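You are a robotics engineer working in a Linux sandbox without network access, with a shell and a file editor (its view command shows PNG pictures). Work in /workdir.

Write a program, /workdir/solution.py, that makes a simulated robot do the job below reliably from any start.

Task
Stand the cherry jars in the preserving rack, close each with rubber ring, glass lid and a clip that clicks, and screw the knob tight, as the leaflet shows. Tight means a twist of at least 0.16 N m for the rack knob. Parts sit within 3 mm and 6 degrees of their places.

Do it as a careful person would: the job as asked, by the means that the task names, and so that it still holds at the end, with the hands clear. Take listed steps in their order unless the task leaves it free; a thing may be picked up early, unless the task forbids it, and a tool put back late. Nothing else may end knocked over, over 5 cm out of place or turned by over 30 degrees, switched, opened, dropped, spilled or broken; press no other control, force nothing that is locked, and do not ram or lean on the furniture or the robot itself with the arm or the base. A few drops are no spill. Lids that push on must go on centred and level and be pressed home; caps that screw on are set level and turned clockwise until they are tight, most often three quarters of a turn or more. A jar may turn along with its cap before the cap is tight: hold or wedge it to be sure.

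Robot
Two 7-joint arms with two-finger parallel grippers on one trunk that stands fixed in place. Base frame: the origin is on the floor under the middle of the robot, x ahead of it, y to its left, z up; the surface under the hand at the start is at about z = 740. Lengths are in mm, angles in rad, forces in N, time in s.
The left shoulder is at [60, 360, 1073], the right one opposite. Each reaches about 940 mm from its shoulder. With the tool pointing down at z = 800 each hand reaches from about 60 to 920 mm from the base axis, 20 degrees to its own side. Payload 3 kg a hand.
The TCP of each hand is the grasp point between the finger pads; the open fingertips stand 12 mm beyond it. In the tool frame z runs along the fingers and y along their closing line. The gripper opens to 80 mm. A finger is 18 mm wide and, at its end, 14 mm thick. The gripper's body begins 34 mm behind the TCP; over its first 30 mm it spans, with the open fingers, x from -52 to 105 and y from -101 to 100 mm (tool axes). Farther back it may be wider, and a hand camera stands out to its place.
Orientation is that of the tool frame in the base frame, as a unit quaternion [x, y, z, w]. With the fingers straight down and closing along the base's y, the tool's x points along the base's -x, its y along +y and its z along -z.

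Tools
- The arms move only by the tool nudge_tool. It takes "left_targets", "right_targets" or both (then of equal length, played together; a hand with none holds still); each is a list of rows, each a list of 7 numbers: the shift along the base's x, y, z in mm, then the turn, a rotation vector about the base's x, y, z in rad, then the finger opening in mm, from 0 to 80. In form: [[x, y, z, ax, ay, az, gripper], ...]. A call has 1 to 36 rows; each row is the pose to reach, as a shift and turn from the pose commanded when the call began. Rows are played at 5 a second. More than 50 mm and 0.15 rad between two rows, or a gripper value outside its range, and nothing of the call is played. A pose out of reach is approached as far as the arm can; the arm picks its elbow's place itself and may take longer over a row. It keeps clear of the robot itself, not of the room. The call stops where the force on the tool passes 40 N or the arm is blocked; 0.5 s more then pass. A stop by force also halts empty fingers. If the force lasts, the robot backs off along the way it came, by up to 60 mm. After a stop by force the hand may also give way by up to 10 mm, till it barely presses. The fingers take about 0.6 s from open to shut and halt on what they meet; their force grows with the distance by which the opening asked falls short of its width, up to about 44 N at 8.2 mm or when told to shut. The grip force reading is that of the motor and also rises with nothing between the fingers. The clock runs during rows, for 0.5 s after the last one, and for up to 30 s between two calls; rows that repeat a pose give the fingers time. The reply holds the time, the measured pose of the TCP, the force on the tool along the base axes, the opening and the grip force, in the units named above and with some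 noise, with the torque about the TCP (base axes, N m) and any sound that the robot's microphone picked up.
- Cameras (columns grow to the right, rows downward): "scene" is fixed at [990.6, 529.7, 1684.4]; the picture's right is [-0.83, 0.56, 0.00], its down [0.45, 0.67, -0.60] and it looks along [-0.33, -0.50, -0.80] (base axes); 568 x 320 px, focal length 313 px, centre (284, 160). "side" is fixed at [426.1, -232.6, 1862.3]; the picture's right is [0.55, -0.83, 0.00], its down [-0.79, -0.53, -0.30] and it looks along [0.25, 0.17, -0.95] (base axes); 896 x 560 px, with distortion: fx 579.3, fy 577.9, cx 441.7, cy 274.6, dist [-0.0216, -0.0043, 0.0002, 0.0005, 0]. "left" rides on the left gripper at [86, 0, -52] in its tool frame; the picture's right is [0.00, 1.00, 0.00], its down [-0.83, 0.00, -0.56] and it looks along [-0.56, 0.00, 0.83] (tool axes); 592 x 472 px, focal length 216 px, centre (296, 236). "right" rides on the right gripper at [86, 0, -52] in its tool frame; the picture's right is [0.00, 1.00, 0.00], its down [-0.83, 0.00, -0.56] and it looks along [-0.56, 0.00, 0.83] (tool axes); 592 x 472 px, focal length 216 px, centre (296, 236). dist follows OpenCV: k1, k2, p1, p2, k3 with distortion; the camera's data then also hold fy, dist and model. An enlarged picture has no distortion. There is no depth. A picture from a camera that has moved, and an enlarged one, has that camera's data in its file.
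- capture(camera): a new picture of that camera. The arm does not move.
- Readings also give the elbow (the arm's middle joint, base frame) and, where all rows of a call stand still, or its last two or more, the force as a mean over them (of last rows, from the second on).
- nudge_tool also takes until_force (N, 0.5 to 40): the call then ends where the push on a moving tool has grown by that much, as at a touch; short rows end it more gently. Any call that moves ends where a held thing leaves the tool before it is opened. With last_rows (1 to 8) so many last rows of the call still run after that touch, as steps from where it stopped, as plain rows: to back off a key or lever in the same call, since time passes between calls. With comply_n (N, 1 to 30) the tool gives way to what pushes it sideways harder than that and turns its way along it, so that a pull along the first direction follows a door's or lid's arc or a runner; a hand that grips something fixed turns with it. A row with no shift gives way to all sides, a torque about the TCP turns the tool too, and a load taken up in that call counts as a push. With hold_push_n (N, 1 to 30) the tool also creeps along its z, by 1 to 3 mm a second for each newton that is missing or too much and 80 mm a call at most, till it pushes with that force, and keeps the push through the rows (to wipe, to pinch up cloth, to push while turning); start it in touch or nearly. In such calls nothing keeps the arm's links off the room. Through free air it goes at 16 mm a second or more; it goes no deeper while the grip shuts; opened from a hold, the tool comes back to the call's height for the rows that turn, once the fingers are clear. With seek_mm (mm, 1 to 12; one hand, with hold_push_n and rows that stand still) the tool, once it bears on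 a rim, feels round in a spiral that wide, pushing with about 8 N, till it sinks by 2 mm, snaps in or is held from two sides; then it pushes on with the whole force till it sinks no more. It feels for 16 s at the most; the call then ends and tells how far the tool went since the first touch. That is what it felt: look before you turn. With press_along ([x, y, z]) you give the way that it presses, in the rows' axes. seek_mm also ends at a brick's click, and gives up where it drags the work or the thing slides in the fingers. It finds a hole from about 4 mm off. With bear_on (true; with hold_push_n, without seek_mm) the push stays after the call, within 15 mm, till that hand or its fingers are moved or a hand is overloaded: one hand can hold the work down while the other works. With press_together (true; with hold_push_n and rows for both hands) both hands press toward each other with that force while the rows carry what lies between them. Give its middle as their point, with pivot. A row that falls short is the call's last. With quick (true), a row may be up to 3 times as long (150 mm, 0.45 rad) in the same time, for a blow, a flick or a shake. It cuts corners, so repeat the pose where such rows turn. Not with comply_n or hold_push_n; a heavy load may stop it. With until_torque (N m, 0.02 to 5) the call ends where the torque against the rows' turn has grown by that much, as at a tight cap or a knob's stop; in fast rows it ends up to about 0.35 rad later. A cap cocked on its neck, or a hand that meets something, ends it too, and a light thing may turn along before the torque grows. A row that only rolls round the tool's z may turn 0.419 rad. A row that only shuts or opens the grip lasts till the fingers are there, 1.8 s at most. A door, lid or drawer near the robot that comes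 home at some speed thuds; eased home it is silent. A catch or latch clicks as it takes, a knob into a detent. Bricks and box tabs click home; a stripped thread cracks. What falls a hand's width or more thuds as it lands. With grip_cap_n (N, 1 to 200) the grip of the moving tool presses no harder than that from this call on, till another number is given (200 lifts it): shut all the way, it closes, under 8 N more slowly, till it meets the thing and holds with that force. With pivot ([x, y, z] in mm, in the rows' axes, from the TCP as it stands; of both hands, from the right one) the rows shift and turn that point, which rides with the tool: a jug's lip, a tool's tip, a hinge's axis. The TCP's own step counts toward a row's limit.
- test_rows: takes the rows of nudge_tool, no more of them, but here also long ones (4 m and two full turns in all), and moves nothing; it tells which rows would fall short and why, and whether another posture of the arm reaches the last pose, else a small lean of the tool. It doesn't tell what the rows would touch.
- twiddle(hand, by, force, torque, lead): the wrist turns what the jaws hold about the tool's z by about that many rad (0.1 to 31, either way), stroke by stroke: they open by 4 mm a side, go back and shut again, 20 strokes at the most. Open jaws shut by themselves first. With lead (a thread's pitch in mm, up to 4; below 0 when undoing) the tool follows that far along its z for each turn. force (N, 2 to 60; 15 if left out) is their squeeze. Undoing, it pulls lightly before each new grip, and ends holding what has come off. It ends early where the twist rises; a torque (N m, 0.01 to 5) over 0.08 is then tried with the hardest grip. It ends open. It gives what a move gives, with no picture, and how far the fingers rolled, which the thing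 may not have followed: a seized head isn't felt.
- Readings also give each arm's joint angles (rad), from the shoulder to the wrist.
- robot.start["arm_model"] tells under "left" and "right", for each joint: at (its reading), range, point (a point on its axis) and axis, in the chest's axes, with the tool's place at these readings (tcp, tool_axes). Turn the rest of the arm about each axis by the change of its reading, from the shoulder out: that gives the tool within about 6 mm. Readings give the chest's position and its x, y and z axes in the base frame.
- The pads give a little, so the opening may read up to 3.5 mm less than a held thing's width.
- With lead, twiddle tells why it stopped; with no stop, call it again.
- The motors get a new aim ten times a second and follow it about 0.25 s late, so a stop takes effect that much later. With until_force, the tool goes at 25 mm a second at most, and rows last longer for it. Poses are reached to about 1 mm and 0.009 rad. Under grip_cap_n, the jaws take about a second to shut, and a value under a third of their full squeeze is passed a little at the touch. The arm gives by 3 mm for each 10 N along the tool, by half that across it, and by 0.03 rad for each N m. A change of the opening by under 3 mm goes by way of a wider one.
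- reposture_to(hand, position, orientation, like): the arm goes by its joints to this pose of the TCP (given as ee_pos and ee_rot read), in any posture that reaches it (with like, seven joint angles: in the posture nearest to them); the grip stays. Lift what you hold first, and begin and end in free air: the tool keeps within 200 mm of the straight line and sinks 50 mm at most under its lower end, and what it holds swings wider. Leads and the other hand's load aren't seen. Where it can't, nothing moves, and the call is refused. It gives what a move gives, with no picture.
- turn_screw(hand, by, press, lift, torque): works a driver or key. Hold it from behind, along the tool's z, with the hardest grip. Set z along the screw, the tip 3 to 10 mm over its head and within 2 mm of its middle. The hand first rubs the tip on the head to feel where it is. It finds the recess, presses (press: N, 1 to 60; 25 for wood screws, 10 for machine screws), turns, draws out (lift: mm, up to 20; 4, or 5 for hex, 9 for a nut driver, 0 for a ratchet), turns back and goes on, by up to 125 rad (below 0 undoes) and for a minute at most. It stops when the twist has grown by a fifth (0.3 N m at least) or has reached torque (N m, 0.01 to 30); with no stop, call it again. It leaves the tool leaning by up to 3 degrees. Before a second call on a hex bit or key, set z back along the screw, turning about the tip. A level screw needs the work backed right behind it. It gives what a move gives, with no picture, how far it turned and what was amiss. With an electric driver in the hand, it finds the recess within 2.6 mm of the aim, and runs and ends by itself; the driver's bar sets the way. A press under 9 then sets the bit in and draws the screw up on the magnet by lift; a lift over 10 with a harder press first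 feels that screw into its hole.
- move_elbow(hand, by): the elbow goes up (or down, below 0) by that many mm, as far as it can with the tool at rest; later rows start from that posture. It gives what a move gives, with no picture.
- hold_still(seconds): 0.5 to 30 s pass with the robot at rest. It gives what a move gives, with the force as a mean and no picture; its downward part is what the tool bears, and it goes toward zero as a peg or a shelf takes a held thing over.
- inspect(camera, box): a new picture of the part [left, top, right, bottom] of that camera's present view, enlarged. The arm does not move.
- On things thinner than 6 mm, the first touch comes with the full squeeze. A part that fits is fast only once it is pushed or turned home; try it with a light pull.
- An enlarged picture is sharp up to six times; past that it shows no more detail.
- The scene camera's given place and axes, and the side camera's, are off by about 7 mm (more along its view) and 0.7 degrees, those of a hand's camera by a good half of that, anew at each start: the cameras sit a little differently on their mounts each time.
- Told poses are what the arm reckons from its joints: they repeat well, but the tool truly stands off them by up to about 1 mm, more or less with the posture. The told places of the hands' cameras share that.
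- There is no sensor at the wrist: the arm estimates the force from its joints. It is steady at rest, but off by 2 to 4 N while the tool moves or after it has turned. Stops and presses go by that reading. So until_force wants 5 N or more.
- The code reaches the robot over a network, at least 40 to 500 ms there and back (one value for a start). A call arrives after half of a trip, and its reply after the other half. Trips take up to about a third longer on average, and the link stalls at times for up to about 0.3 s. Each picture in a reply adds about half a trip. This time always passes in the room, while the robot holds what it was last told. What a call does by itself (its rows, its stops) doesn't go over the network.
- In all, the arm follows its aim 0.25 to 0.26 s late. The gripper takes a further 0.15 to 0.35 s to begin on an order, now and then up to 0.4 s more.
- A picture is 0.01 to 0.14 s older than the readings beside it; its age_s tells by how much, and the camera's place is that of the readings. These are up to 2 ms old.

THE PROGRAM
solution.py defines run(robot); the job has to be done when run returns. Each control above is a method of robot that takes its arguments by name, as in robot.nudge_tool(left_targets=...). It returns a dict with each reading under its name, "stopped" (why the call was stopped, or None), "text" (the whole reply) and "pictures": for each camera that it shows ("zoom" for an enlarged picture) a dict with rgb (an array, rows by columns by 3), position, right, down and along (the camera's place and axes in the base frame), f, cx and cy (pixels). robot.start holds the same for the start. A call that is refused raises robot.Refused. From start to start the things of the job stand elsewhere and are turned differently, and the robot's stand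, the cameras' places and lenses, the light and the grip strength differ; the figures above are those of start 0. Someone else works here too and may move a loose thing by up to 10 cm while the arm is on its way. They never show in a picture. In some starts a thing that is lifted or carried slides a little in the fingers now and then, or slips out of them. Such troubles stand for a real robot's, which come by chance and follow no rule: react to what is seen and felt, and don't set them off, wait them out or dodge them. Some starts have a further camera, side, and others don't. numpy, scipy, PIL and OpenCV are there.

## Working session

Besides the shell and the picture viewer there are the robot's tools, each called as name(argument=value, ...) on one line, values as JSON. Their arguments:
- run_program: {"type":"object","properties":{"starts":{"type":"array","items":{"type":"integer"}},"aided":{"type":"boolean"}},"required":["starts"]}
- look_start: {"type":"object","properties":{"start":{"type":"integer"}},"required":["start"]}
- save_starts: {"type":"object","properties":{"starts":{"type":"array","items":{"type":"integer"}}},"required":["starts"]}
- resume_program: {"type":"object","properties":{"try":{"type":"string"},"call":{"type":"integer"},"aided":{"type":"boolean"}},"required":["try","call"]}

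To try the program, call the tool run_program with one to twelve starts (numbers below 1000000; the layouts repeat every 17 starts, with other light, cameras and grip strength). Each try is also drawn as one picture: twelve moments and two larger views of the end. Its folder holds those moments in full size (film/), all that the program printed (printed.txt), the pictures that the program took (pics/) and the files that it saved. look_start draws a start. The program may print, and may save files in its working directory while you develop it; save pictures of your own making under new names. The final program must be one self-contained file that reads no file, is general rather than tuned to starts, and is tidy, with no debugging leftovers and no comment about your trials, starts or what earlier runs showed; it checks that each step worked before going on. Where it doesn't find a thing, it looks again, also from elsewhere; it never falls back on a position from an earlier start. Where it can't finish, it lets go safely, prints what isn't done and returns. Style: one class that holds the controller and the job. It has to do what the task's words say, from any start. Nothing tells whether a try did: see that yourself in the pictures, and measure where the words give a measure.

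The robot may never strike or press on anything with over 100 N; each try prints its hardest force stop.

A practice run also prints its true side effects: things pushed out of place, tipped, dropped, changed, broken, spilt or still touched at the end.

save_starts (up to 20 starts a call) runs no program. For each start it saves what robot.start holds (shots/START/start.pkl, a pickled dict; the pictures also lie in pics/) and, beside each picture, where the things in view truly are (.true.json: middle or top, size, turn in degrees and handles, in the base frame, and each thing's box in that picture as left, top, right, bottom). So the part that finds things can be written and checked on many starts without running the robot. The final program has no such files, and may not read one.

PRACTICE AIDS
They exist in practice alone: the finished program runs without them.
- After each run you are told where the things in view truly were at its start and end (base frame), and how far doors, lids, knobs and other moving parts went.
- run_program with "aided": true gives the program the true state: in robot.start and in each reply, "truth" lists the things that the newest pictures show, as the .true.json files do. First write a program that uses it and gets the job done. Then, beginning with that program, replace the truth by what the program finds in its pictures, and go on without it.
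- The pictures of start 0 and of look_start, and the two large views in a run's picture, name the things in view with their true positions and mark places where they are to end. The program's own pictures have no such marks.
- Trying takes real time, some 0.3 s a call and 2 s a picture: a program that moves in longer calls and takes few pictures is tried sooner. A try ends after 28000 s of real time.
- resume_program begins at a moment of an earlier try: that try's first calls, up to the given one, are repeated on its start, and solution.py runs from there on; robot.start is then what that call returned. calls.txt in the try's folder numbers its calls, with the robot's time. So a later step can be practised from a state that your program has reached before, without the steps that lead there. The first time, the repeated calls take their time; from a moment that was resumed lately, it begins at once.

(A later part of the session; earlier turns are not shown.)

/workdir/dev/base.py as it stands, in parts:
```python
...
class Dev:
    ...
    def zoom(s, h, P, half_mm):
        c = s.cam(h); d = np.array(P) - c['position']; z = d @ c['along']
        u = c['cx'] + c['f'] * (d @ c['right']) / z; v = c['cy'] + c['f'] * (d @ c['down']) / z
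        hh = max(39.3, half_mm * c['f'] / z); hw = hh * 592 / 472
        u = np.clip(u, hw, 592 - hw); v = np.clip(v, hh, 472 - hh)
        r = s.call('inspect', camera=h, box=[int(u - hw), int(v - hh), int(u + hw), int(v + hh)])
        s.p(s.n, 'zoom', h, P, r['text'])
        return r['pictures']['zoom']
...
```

View /workdir/start0/pics/000_side.png

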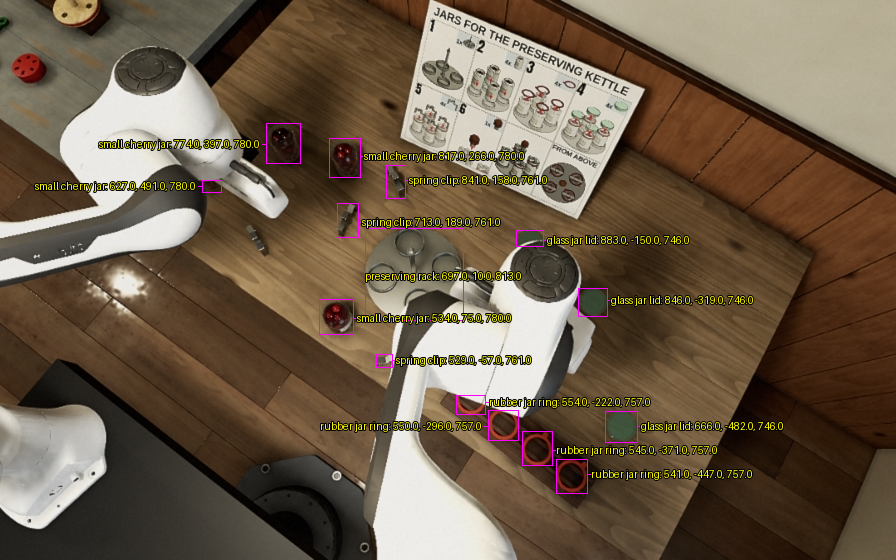

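```bash
cd /workdir; ls runs/002_start0 runs/002_start0/pics | head -50; ls runs/011_start14; cat runs/011_start14/printed.txt | head; sed -n 1,140p runs/011_start14/log.txt | cut -c1-200
```

```text
runs/002_start0:
calls.txt
film
film.png
pics
printed.txt
solution.py

runs/002_start0/pics:
000_left.json
000_left.png
000_right.json
000_right.png
000_scene.json
000_scene.png
000_side.json
000_side.png
001_zoom.json
001_zoom.png
002_zoom.json
002_zoom.png
003_zoom.json
003_zoom.png
004_zoom.json
004_zoom.png
005_zoom.json
005_zoom.png
006_zoom.json
006_zoom.png
007_zoom.json
007_zoom.png
008_zoom.json
008_zoom.png
009_zoom.json
009_zoom.png
010_zoom.json
010_zoom.png
calls.txt
film
film.png
log.txt
pics
printed.txt
rec.pkl
solution.py
    1 nudge 1.6 l [607.7, 192.4, 1149.7] F [0.2, -0.2, 0.4] w 80.0 0.0  left joints allow a turn about the tool's z of: [3.84, -1.745]
    2 nudge 4.5 l [450.0, 559.7, 1150.5] F [0.3, -0.4, 0.2] w 80.0 0.1  left joints allow a turn about the tool's z of: [4.189, -2.618]
    3 nudge 5.7 r [568.0, -278.0, 1150.0] F [-0.8, 1.6, -0.4] w 80.0 0.1  right joints allow a turn about the tool's z of: [1.92, -3.84]
    4 nudge 8.1 r [450.1, -560.1, 1150.1] F [-0.5, 1.2, -0.3] w 80.0 0.1  right joints allow a turn about the tool's z of: [2.618, -4.189]
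    5 nudge 9.2 r [450.3, -559.9, 1150.0] F [-0.6, 0.9, -0.5] w 80.0 0.2  right joints allow a turn about the tool's z of: [2.618, -4.189]
calibrate
    6 nudge 11.0 l [540.2, 429.8, 1150.1] F [0.0, -1.1, 0.2] w 80.0 0.0  left joints allow a turn about the tool's z of: [3.491, -2.094]
    7 nudge 12.7 l [540.0, 430.0, 1150.1] F [0.0, -1.1, 0.0] w 13.6 0.1  left joints allow a turn about the tool's z of: [3.491, -2.094]
    9 nudge 14.8 l [540.0, 430.0, 1150.1] F [0.1, -1.1, 0.0] w 69.9 0.1  left joints allow a turn about the tool's z of: [3.491, -2.094]
  fit calibrate finger_outline [8, 10] q0.56 [-3.4 -1.8 -6.3] y-0.0 t0.0 d [-3.36 -1.78 -6.32] [ 0. -0. -0.]
  fit calibrate finger_outline [8, 10] q0.62 [-3.4 -1.8 -6.3] y0.0 t0.3 d [ 0.   -0.02 -0.01] [ 0.3  -0.01  0.01]
    11 nudge 17.2 l [449.9, 560.1, 1150.0] F [-0.4, 0.7, 1.0] w 69.9 0.0  left joints allow a turn about the tool's z of: [4.189, -2.618]
calibrate
    12 nudge 19.0 r [539.7, -429.5, 1150.1] F [0.1, 2.2, -0.4] w 80.0 0.0  right joints allow a turn about the tool's z of: [2.094, -3.491]
    13 nudge 20.7 r [540.1, -429.5, 1150.1] F [-0.5, 2.3, -0.3] w 14.5 0.1  right joints allow a turn about the tool's z of: [2.094, -3.491]
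    15 nudge 22.6 r [540.1, -429.5, 1150.1] F [-0.6, 2.5, -0.5] w 70.2 0.0  right joints allow a turn about the tool's z of: [2.094, -3.491]
  fit calibrate finger_outline [14, 16] q0.76 [-4.1  0.8  5.6] y0.0 t0.0 d [-4.08  0.78  5.56] [-0.  0.  0.]
  fit calibrate finger_outline [14, 16] q0.77 [-4.1  0.8  5.6] y0.1 t0.1 d [-0.   -0.    0.01] [-0.05  0.01  0.11]
free_hand
survey 0
    17 nudge 24.3 r [540.1, -429.5, 1150.1] F [-0.6, 2.7, -0.7] w 70.2 0.2  right joints allow a turn about the tool's z of: [2.094, -3.491]
    19 nudge 26.6 r [680.2, -229.1, 1149.4] F [0.0, 2.2, 0.2] w 70.2 0.1  right joints allow a turn about the tool's z of: [1.92, -4.014]
    21 nudge 28.9 r [519.6, -39.8, 1150.3] F [-0.6, 2.1, -0.4] w 70.2 0.0  right joints allow a turn about the tool's z of: [1.396, -4.189]
    23 nudge 32.7 r [450.1, -561.3, 1150.1] F [-2.2, 0.4, -1.2] w 70.2 0.1  right joints allow a turn about the tool's z of: [2.618, -4.014]
    24 nudge 34.5 l [540.4, 430.2, 1150.4] F [-0.8, -1.3, 1.1] w 69.9 0.1  left joints allow a turn about the tool's z of: [3.491, -2.094]
    26 nudge 36.9 l [680.1, 229.2, 1149.2] F [-0.4, -0.6, 0.7] w 69.9 0.1  left joints allow a turn about the tool's z of: [4.014, -1.92]
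    28 nudge 39.4 l [519.5, 40.0, 1150.6] F [-0.6, -0.2, 0.7] w 69.9 0.1  left joints allow a turn about the tool's z of: [4.189, -1.396]
  fit survey rack_outline [29, 22] q0.41 [534.2  21.2 740. ] y-32.1 t0.0 d [1.41 0.06 0.  ] [ 0.   -0.    4.86]
  fit survey rack_outline [29, 22] q0.40 [534.2  21.2 740. ] y-31.1 t0.0 d [ 1.36 -0.29  0.  ] [ 0.   -0.   -9.11]
  fit survey rack_outline [29, 22] q0.56 [535.   21.4 740. ] y11.6 t0.0 d [ 2.03 -0.4  -0.  ] [ 0.    0.   18.64]
  fit survey rack_outline [29, 22] q0.63 [534.8  21.9 740. ] y15.1 t0.0 d [ 1.72 -0.38 -0.  ] [-0.   -0.    7.08]
  fit survey rack_outline [29, 22] q0.63 [534.7  21.9 740. ] y15.1 t0.0 d [ 1.56 -0.79 -0.  ] [-0.   -0.   -7.86]
  fit survey rack_outline [29, 22] q0.51 [534.7  21.7 740. ] y19.9 t0.0 d [ 1.17 -1.31 -0.  ] [ -0.     0.   -18.09]
  fit survey lid_outline [20, 22, 29] q0.61 [ 652.2 -163.4  740. ] y-0.0 t0.0 d [-0.81  0.57 -0.  ] [ 0.  0. -0.]
  fit survey lid_outline [20, 18, 22] q0.62 [ 609.1 -283.3  740. ] y0.0 t0.0 d [ 1.09  0.74 -0.  ] [0. 0. 0.]
  fit survey lid_outline [20, 22, 18] q0.60 [ 496.5 -195.3  740. ] y0.0 t0.0 d [-0.47 -1.32 -0.  ] [-0.  0.  0.]
  fit survey lid_outline [18, 20, 22] q0.61 [ 475.  -389.1  740. ] y0.0 t0.0 d [-0.99 -0.05 -0.  ] [ 0. -0.  0.]
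  fit survey ring_outline [18, 20, 22] q0.73 [ 372.5 -456.4  756. ] y0.0 t0.0 d [-1.52  1.6  -0.  ] [ 0. -0.  0.]
  fit survey ring_outline [18, 20, 22] q0.70 [ 371.2 -381.9  756. ] y-0.0 t0.0 d [-2.79  1.11 -0.  ] [-0. -0. -0.]
  fit survey ring_outline [18, 20, 22] q0.68 [ 369.8 -307.1  756. ] y-0.0 t0.0 d [-1.21 -2.05 -0.  ] [-0.  0. -0.]
  fit survey ring_outline [22, 18, 20] q0.66 [ 368.4 -232.3  756. ] y-0.0 t0.0 d [-2.65  0.72 -0.  ] [-0.  0. -0.]
  fit survey ring_outline [18, 20, 22] q0.47 [ 366.4 -464.5  740. ] y0.0 t0.0 d [-4.59 -6.55  0.  ] [ 0. -0.  0.]
  fit survey ring_outline [18, 20, 22] q0.47 [ 365.7 -386.2  740. ] y-0.0 t0.0 d [-5.28 -3.19  0.  ] [ 0. -0. -0.]
  fit survey ring_outline [18, 20, 22] q0.48 [ 364.  -308.8  740. ] y0.0 t0.0 d [-4.  -3.8  0. ] [ 0. -0.  0.]
  fit survey ring_outline [22, 18, 20] q0.46 [ 362.8 -232.5  740. ] y-0.0 t0.0 d [-5.23  3.46  0.  ] [-0. -0. -0.]
  fit survey jar_outline [27, 29, 25] q0.46 [650.4 207.7 740. ] y-0.0 t0.0 d [0.36 2.71 0.  ] [-0. -0. -0.]
  fit survey jar_outline [25, 27, 29] q0.48 [473.  339.4 740. ] y-0.0 t0.0 d [ 3.03  2.4  -0.  ] [-0.  0. -0.]
  fit survey jar_outline [29, 22, 27] q0.45 [354.5 162.8 740. ] y0.0 t0.0 d [ 4.47 -9.25 -0.  ] [ 0. -0.  0.]
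  fit survey jar_outline [29, 22, 27] q0.47 [342.4  74.8 740. ] y-0.0 t0.0 d [ 4.41 -7.24 -0.  ] [ 0.  0. -0.]
  fit survey clip_outline [25, 27, 29] q0.57 [341.5 470.  740. ] y121.2 t0.0 d [-2.    0.54 -0.  ] [ 0.   -0.    1.24]
  fit survey clip_outline [27, 25, 29] q0.57 [472.6 250.5 740. ] y126.9 t0.0 d [ 0.65 -0.06 -0.  ] [ 0.    0.   -3.07]
  fit survey clip_outline [25, 27, 29] q0.65 [449.4 501.3 740. ] y94.1 t0.0 d [-0.7 -0.4 -0. ] [-0.   -0.    4.06]
  fit survey clip_outline [29, 27, 22] q0.59 [449.  180.8 740. ] y19.6 t0.0 d [-0.07 -0.19 -0.  ] [ 0.   -0.   -0.35]
  fit survey clip_outline [18, 20, 22] q0.27 [ 299.6 -612.8  740. ] y112.2 t0.0 d [-2.69  6.68  0.  ] [-0.   -0.    2.19]
  fit survey clip_outline [18, 20, 22] q0.27 [ 296.1 -499.7  740. ] y91.9 t0.0 d [8.64 4.52 0.  ] [ 0.    0.   11.91]
  fit survey clip_outline [29, 22, 27] q0.31 [347.9  42.5 740. ] y104.2 t0.0 d [ 5.48 11.1   0.  ] [-0.    0.   14.17]
  fit survey clip_outline [22, 29, 20] q0.25 [ 314.9 -154.4  740. ] y136.5 t0.0 d [ 0.25 -5.29 -0.  ] [ 0.   -0.    6.55]
  fit survey knob_outline [20, 18, 22] q0.67 [ 487.5 -261.8  740. ] y0.0 t0.0 d [-0.5  -1.76 -0.  ] [-0.  0.  0.]
  fit survey knob_outline [20, 18, 22] q0.32 [ 961.2 -238.   740. ] y-0.0 t0.0 d [ 5.19 -1.96  0.  ] [-0.  0. -0.]
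  fit survey knob_outline [27, 29, 25] q0.37 [975.9 211.5 740. ] y-0.0 t0.0 d [ 1.92 12.49 -0.  ] [-0.  0. -0.]
  fit survey knob_outline [25, 27, 29] q0.33 [905.5 629.7 740. ] y0.0 t0.0 d [-2.55  1.66 -0.  ] [0. 0. 0.]
  fit survey knob_outline [27, 29, 25] q0.31 [929.4 206.5 740. ] y-0.0 t0.0 d [6.43 1.51 0.  ] [-0.  0. -0.]
  table [634.  -4. 740.] y-0.0 t0.0 leaflet [738. -12. 740.] y-4.0 t0.0 rack [534.8  21.9 740. ] y15.1 t0.0
   jar [473.  339.4 740. ] y-0.0 t0.0 [650.4 207.7 740. ] y-0.0 t0.0 [354.5 162.8 740. ] y0.0 t0.0 [342.4  74.8 740. ] y-0.0 t0.0
   ring [ 372.5 -456.4  756. ] y0.0 t0.0 [ 371.2 -381.9  756. ] y-0.0 t0.0 [ 369.8 -307.1  756. ] y-0.0 t0.0 [ 368.4 -232.3  756. ] y-0.0 t0.0
   lid [ 609.1 -283.3  740. ] y0.0 t0.0 [ 652.2 -163.4  740. ] y-0.0 t0.0 [ 475.  -389.1  740. ] y0.0 t0.0 [ 496.5 -195.3  740. ] y0.0 t0.0
   clip [449.4 501.3 740. ] y94.1 t0.0 [341.5 470.  740. ] y121.2 t0.0 [449.  180.8 740. ] y19.6 t0.0 [472.6 250.5 740. ] y126.9 t0.0
   knob [ 487.5 -261.8  740. ] y0.0 t0.0
fetch clip
pick right clip [449.  180.8 740. ] y19.6 t0.0 [450.5 181.3 785.7] y19.6 t11.5
    30 nudge 66.2 l [449.6, 560.4, 1149.7] F [-0.3, -1.3, 0.1] w 69.9 0.0  left joints allow a turn about the tool's z of: [4.189, -2.618]
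    31 nudge 70.9 r [450.8, 181.3, 918.8] F [1.9, 0.4, 0.6] w 28.4 0.0  right joints allow a turn about the tool's z of: [1.571, -4.712]
    32 nudge 76.1 r [450.8, 181.3, 810.0] F [0.3, 1.2, 0.6] w 28.4 0.1  right joints allow a turn about the tool's z of: [1.745, -4.712]
  fit pick clip_outline [33] q0.52 [446.5 180.8 739.2] y20.6 t0.0 d [-2.33  0.88 -0.76] [-0.   0.   0.9]
  colour clip 0.81
    34 nudge 77.6 r [447.4, 181.4, 810.0] F [1.8, 0.3, 0.0] w 28.4 0.0  right joints allow a turn about the tool's z of: [1.745, -4.712]
    35 nudge 78.7 r [447.3, 181.6, 799.3] F [0.8, 0.6, -1.2] w 28.4 0.1  right joints allow a turn about the tool's z of: [1.92, -4.712]
    36 nudge 80.1 r [448.0, 180.5, 785.7] F [-1.6, -0.5, 0.6] w 28.4 0.1  right joints allow a turn about the tool's z of: [1.92, -4.712]
    37 nudge 81.6 r [448.0, 180.5, 785.8] F [-1.2, -0.8, 0.6] w 11.6 35.6  right joints allow a turn about the tool's z of: [1.92, -4.712]
set_down [385.8 -61.7 785.7] y60.0 t11.5
    39 nudge 83.9 r [447.8, 181.2, 950.6] F [-0.8, 0.8, -1.3] w 11.6 35.6  right joints allow a turn about the tool's z of: [1.571, -4.712]
    40 nudge 86.3 r [386.2, -61.8, 951.1] F [-0.1, -0.1, 0.9] w 11.6 36.1  right joints allow a turn about the tool's z of: [2.269, -3.316]
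measure_load
  fit measure_load clip_outline [41] q0.25 [384.5 -63.9 905. ] y150.1 t0.3 d [-0.11  1.38 -0.24] [-0.11 -0.01 -0.13]
  fit measure_load clip_outline [41] q0.27 [379.  -71.5 897.6] y151.0 t3.2 d [ 0.88 10.71 -7.65] [ 3.09 -0.08  0.77]
    42 nudge 93.9 r [386.1, -60.4, 800.7] F [0.8, 2.3, -1.3] w 11.6 36.3  right joints allow a turn about the tool's z of: [2.967, -4.014]
    43 nudge 96.5 r [386.5, -59.7, 785.9] F [-2.0, -1.9, 1.7] w 11.6 35.7 stopped in row 10 (right hand): the force on the tool changed by as much as was asked; the commanded pose now lies on the row'
    44 nudge 97.9 r [386.5, -59.7, 785.9] F [-2.0, -1.5, 1.5] w 27.5 0.0  right joints allow a turn about the tool's z of: [3.142, -4.014]
    45 nudge 99.8 r [386.4, -60.0, 919.3] F [0.2, -2.2, -0.4] w 27.5 0.0  right joints allow a turn about the tool's z of: [2.269, -3.316]
pick left jar [650.4 207.7 740. ] y-0.0 t0.0 [650.4 207.7 798. ] y-10.0 t0.0
    46 nudge 103.7 r [450.6, -560.2, 1150.0] F [-3.2, -3.2, -0.5] w 27.5 0.1  right joints allow a turn about the tool's z of: [2.618, -4.189]
    47 nudge 106.7 l [650.9, 207.4, 917.1] F [-0.7, -0.6, 1.3] w 69.9 0.1  left joints allow a turn about the tool's z of: [4.363, -2.618]
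    48 nudge 110.4 l [650.8, 207.9, 847.0] F [1.0, -0.9, -1.1] w 69.9 0.1  left joints allow a turn about the tool's z of: [4.363, -2.618]
  fit pick jar_outline [49] q0.48 [649.7 208.7 739.4] y-0.0 t0.0 d [-0.7   1.03 -0.57] [-0.  0. -0.]
  colour jar 0.48
    50 nudge 112.0 l [650.0, 209.1, 846.9] F [1.0, -1.3, -1.3] w 69.9 0.0  left joints allow a turn about the tool's z of: [4.363, -2.618]
    51 nudge 113.1 l [649.1, 208.4, 836.5] F [0.9, -1.1, -1.8] w 69.9 0.1  left joints allow a turn about the tool's z of: [4.363, -2.618]
    52 nudge 115.5 l [649.2, 209.1, 798.0] F [-0.1, -0.2, 1.9] w 69.9 0.0  left joints allow a turn about the tool's z of: [4.363, -2.618]
    53 nudge 117.4 l [649.1, 208.8, 798.1] F [0.2, -0.6, 1.7] w 51.9 28.1  left joints allow a turn about the tool's z of: [4.363, -2.618]
put_on jar 3
    55 nudge 119.7 l [649.8, 209.1, 963.3] F [-0.9, 0.8, -2.1] w 51.9 29.0  left joints allow a turn about the tool's z of: [3.84, -2.094]
    56 nudge 122.3 l [591.0, -10.2, 963.5] F [-2.4, -1.3, 0.6] w 51.9 28.3  left joints allow a turn about the tool's z of: [3.491, -3.316]
    57 nudge 127.1 l [591.2, -9.4, 865.1] F [-0.4, -1.0, -3.3] w 51.9 28.9  left joints allow a turn about the tool's z of: [3.491, -3.316]
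measure_load
  fit measure_load jar_outline [58] q0.46 [590.5  -9.1 806.3] y15.2 t0.4 d [-0.35  0.38 -0.49] [-0.02  0.23  0.06]
  fit measure_load jar_outline [58] q0.46 [590.5  -9.1 806.2] y15.2 t0.4 d [-0.36  0.36 -0.5 ] [-0.02  0.24  0.06]
find_seat jar 3
  fit find_seat rack_outline [59] q0.50 [533.1  24.  738.8] y14.5 t0.0 d [-1.03  2.45 -1.15] [-0.   0.  -0.6]
    60 nudge 131.3 l [589.0, -8.6, 828.9] F [0.2, 0.6, -1.6] w 51.9 29.2  left joints allow a turn about the tool's z of: [3.491, -3.316]
    61 nudge 132.5 l [588.8, -8.3, 820.4] F [-0.2, 0.0, -1.5] w 51.9 28.1  left joints allow a turn about the tool's z of: [3.491, -3.316]
    62 nudge 135.4 l [589.4, -9.1, 802.1] F [0.9, -0.3, -2.6] w 51.9 27.8 stopped in row 10 (left hand): the force on the tool changed by as much as was asked; the commanded pose now lies on the row's
    63 nudge 136.7 l [589.5, -9.1, 802.2] F [0.9, -0.1, -0.7] w 61.8 0.1  left joints allow a turn about the tool's z of: [3.491, -3.316]
check_seated jar 3
    64 nudge 138.1 l [589.4, -9.1, 855.6] F [0.8, -0.1, -1.0] w 61.8 0.0  left joints allow a turn about the tool's z of: [3.491, -3.316]
  fit check_seated jar_outline [65] q0.47 [589.   -8.6 743.5] y15.1 t0.0 d [ 0.04  0.43 -0.46] [0. 0. 0.]
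pick left jar [473.  339.4 740. ] y-0.0 t0.0 [473.  339.4 798. ] y20.0 t0.0
    66 nudge 140.5 l [589.4, -9.2, 917.1] F [0.8, -0.3, -0.8] w 69.9 0.0  left joints allow a turn about the tool's z of: [3.491, -3.316]
    67 nudge 144.0 l [472.9, 339.3, 916.3] F [2.8, 2.8, -4.4] w 69.9 0.0  left joints allow a turn about the tool's z of: [4.189, -1.571]
    68 nudge 147.6 l [473.2, 339.5, 847.0] F [0.3, 0.6, 1.1] w 69.9 0.1  left joints allow a turn about the tool's z of: [4.014, -1.745]
  fit pick jar_outline [69] q0.51 [471.2 339.9 739.6] y-0.0 t0.0 d [-1.83  0.47 -0.44] [-0. -0. -0.]
  colour jar 0.47
    70 nudge 149.3 l [471.9, 339.7, 847.1] F [0.1, 0.8, 1.1] w 69.9 0.1  left joints allow a turn about the tool's z of: [4.014, -1.745]
    71 nudge 150.4 l [470.8, 340.3, 835.5] F [0.1, 0.4, 0.6] w 69.9 0.0  left joints allow a turn about the tool's z of: [4.189, -1.745]
    72 nudge 152.8 l [471.4, 339.7, 798.1] F [1.0, 0.3, 0.2] w 69.9 0.1  left joints allow a turn about the tool's z of: [4.887, -2.443]
    73 nudge 154.7 l [471.3, 339.8, 798.1] F [0.9, 0.5, 0.1] w 51.6 28.8  left joints allow a turn about the tool's z of: [4.887, -2.443]
put_on jar 0
    75 nudge 157.0 l [470.7, 339.6, 963.2] F [-0.2, -0.3, -3.4] w 51.6 28.5  left joints allow a turn about the tool's z of: [4.712, -1.745]
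    76 nudge 160.4 l [566.5, 80.2, 962.7] F [-2.5, -2.6, -0.1] w 51.6 28.9  left joints allow a turn about the tool's z of: [2.967, -2.967]
    77 nudge 165.2 l [567.0, 80.0, 865.4] F [0.0, -0.9, -1.7] w 51.6 28.8  left joints allow a turn about the tool's z of: [3.491, -3.491]
measure_load
  fit measure_load jar_outline [78] q0.43 [566.4  81.5 806.7] y14.4 t0.1 d [ 0.15  0.57 -0.55] [0.12 0.14 0.08]
  fit measure_load jar_outline [78] q0.43 [566.4  81.5 806.7] y14.4 t0.1 d [ 0.15  0.55 -0.57] [0.13 0.14 0.08]
find_seat jar 0
  fit find_seat rack_outline [79] q0.52 [532.9  23.7 739. ] y14.3 t0.0 d [-0.25 -0.18 -1.01] [-0.    0.   -0.15]
    80 nudge 169.2 l [566.2, 79.5, 829.1] F [-0.4, -0.6, -3.0] w 51.6 28.8  left joints allow a turn about the tool's z of: [3.491, -3.491]
    81 nudge 170.4 l [566.1, 79.5, 820.3] F [-0.2, -0.1, -1.6] w 51.6 28.8  left joints allow a turn about the tool's z of: [3.491, -3.491]
    82 nudge 173.1 l [566.8, 79.2, 802.3] F [0.5, 0.6, -2.2] w 51.6 28.8 stopped in row 10 (left hand): the force on the tool changed by as much as was asked; the commanded pose now lies on the row's 
    83 nudge 174.4 l [566.8, 79.1, 802.4] F [0.5, 0.3, -0.2] w 61.8 0.1  left joints allow a turn about the tool's z of: [3.491, -3.491]
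check_seated jar 0
    84 nudge 175.8 l [566.5, 78.8, 855.4] F [1.4, 0.8, -0.5] w 61.8 0.0  left joints allow a turn about the tool's z of: [3.491, -3.491]
```

```bash
cd /workdir; python3 - <<'E'
import cv2, numpy as np, glob
fs=sorted(glob.glob('runs/002_start0/pics/*zoom.png'))
ims=[cv2.resize(cv2.imread(f),(400,250)) for f in fs]
while len(ims)%4: ims.append(ims[0]*0)
cv2.imwrite('dev/m.png',np.vstack([np.hstack(ims[i:i+4]) for i in range(0,len(ims),4)]))
E
```

```text
(no output)
```

View /workdir/dev/m.png

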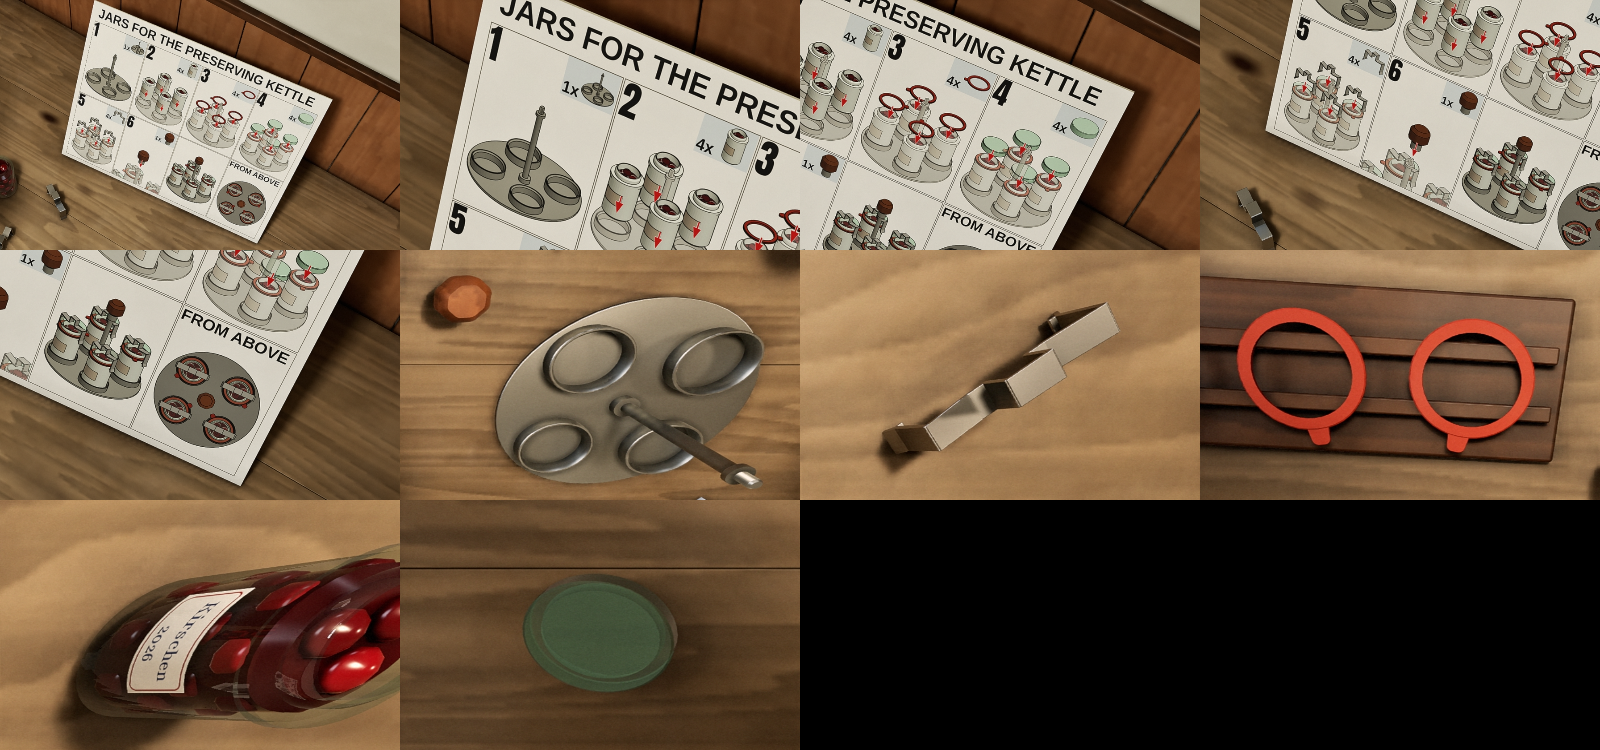

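```bash
cd /workdir; python3 - <<'E'
import cv2, numpy as np, glob
a=cv2.imread('runs/002_start0/pics/005_zoom.png'); b=cv2.imread('runs/002_start0/pics/003_zoom.png')
cv2.imwrite('dev/m.png',np.hstack([a,b]))
E
```

```text
(no output)
```

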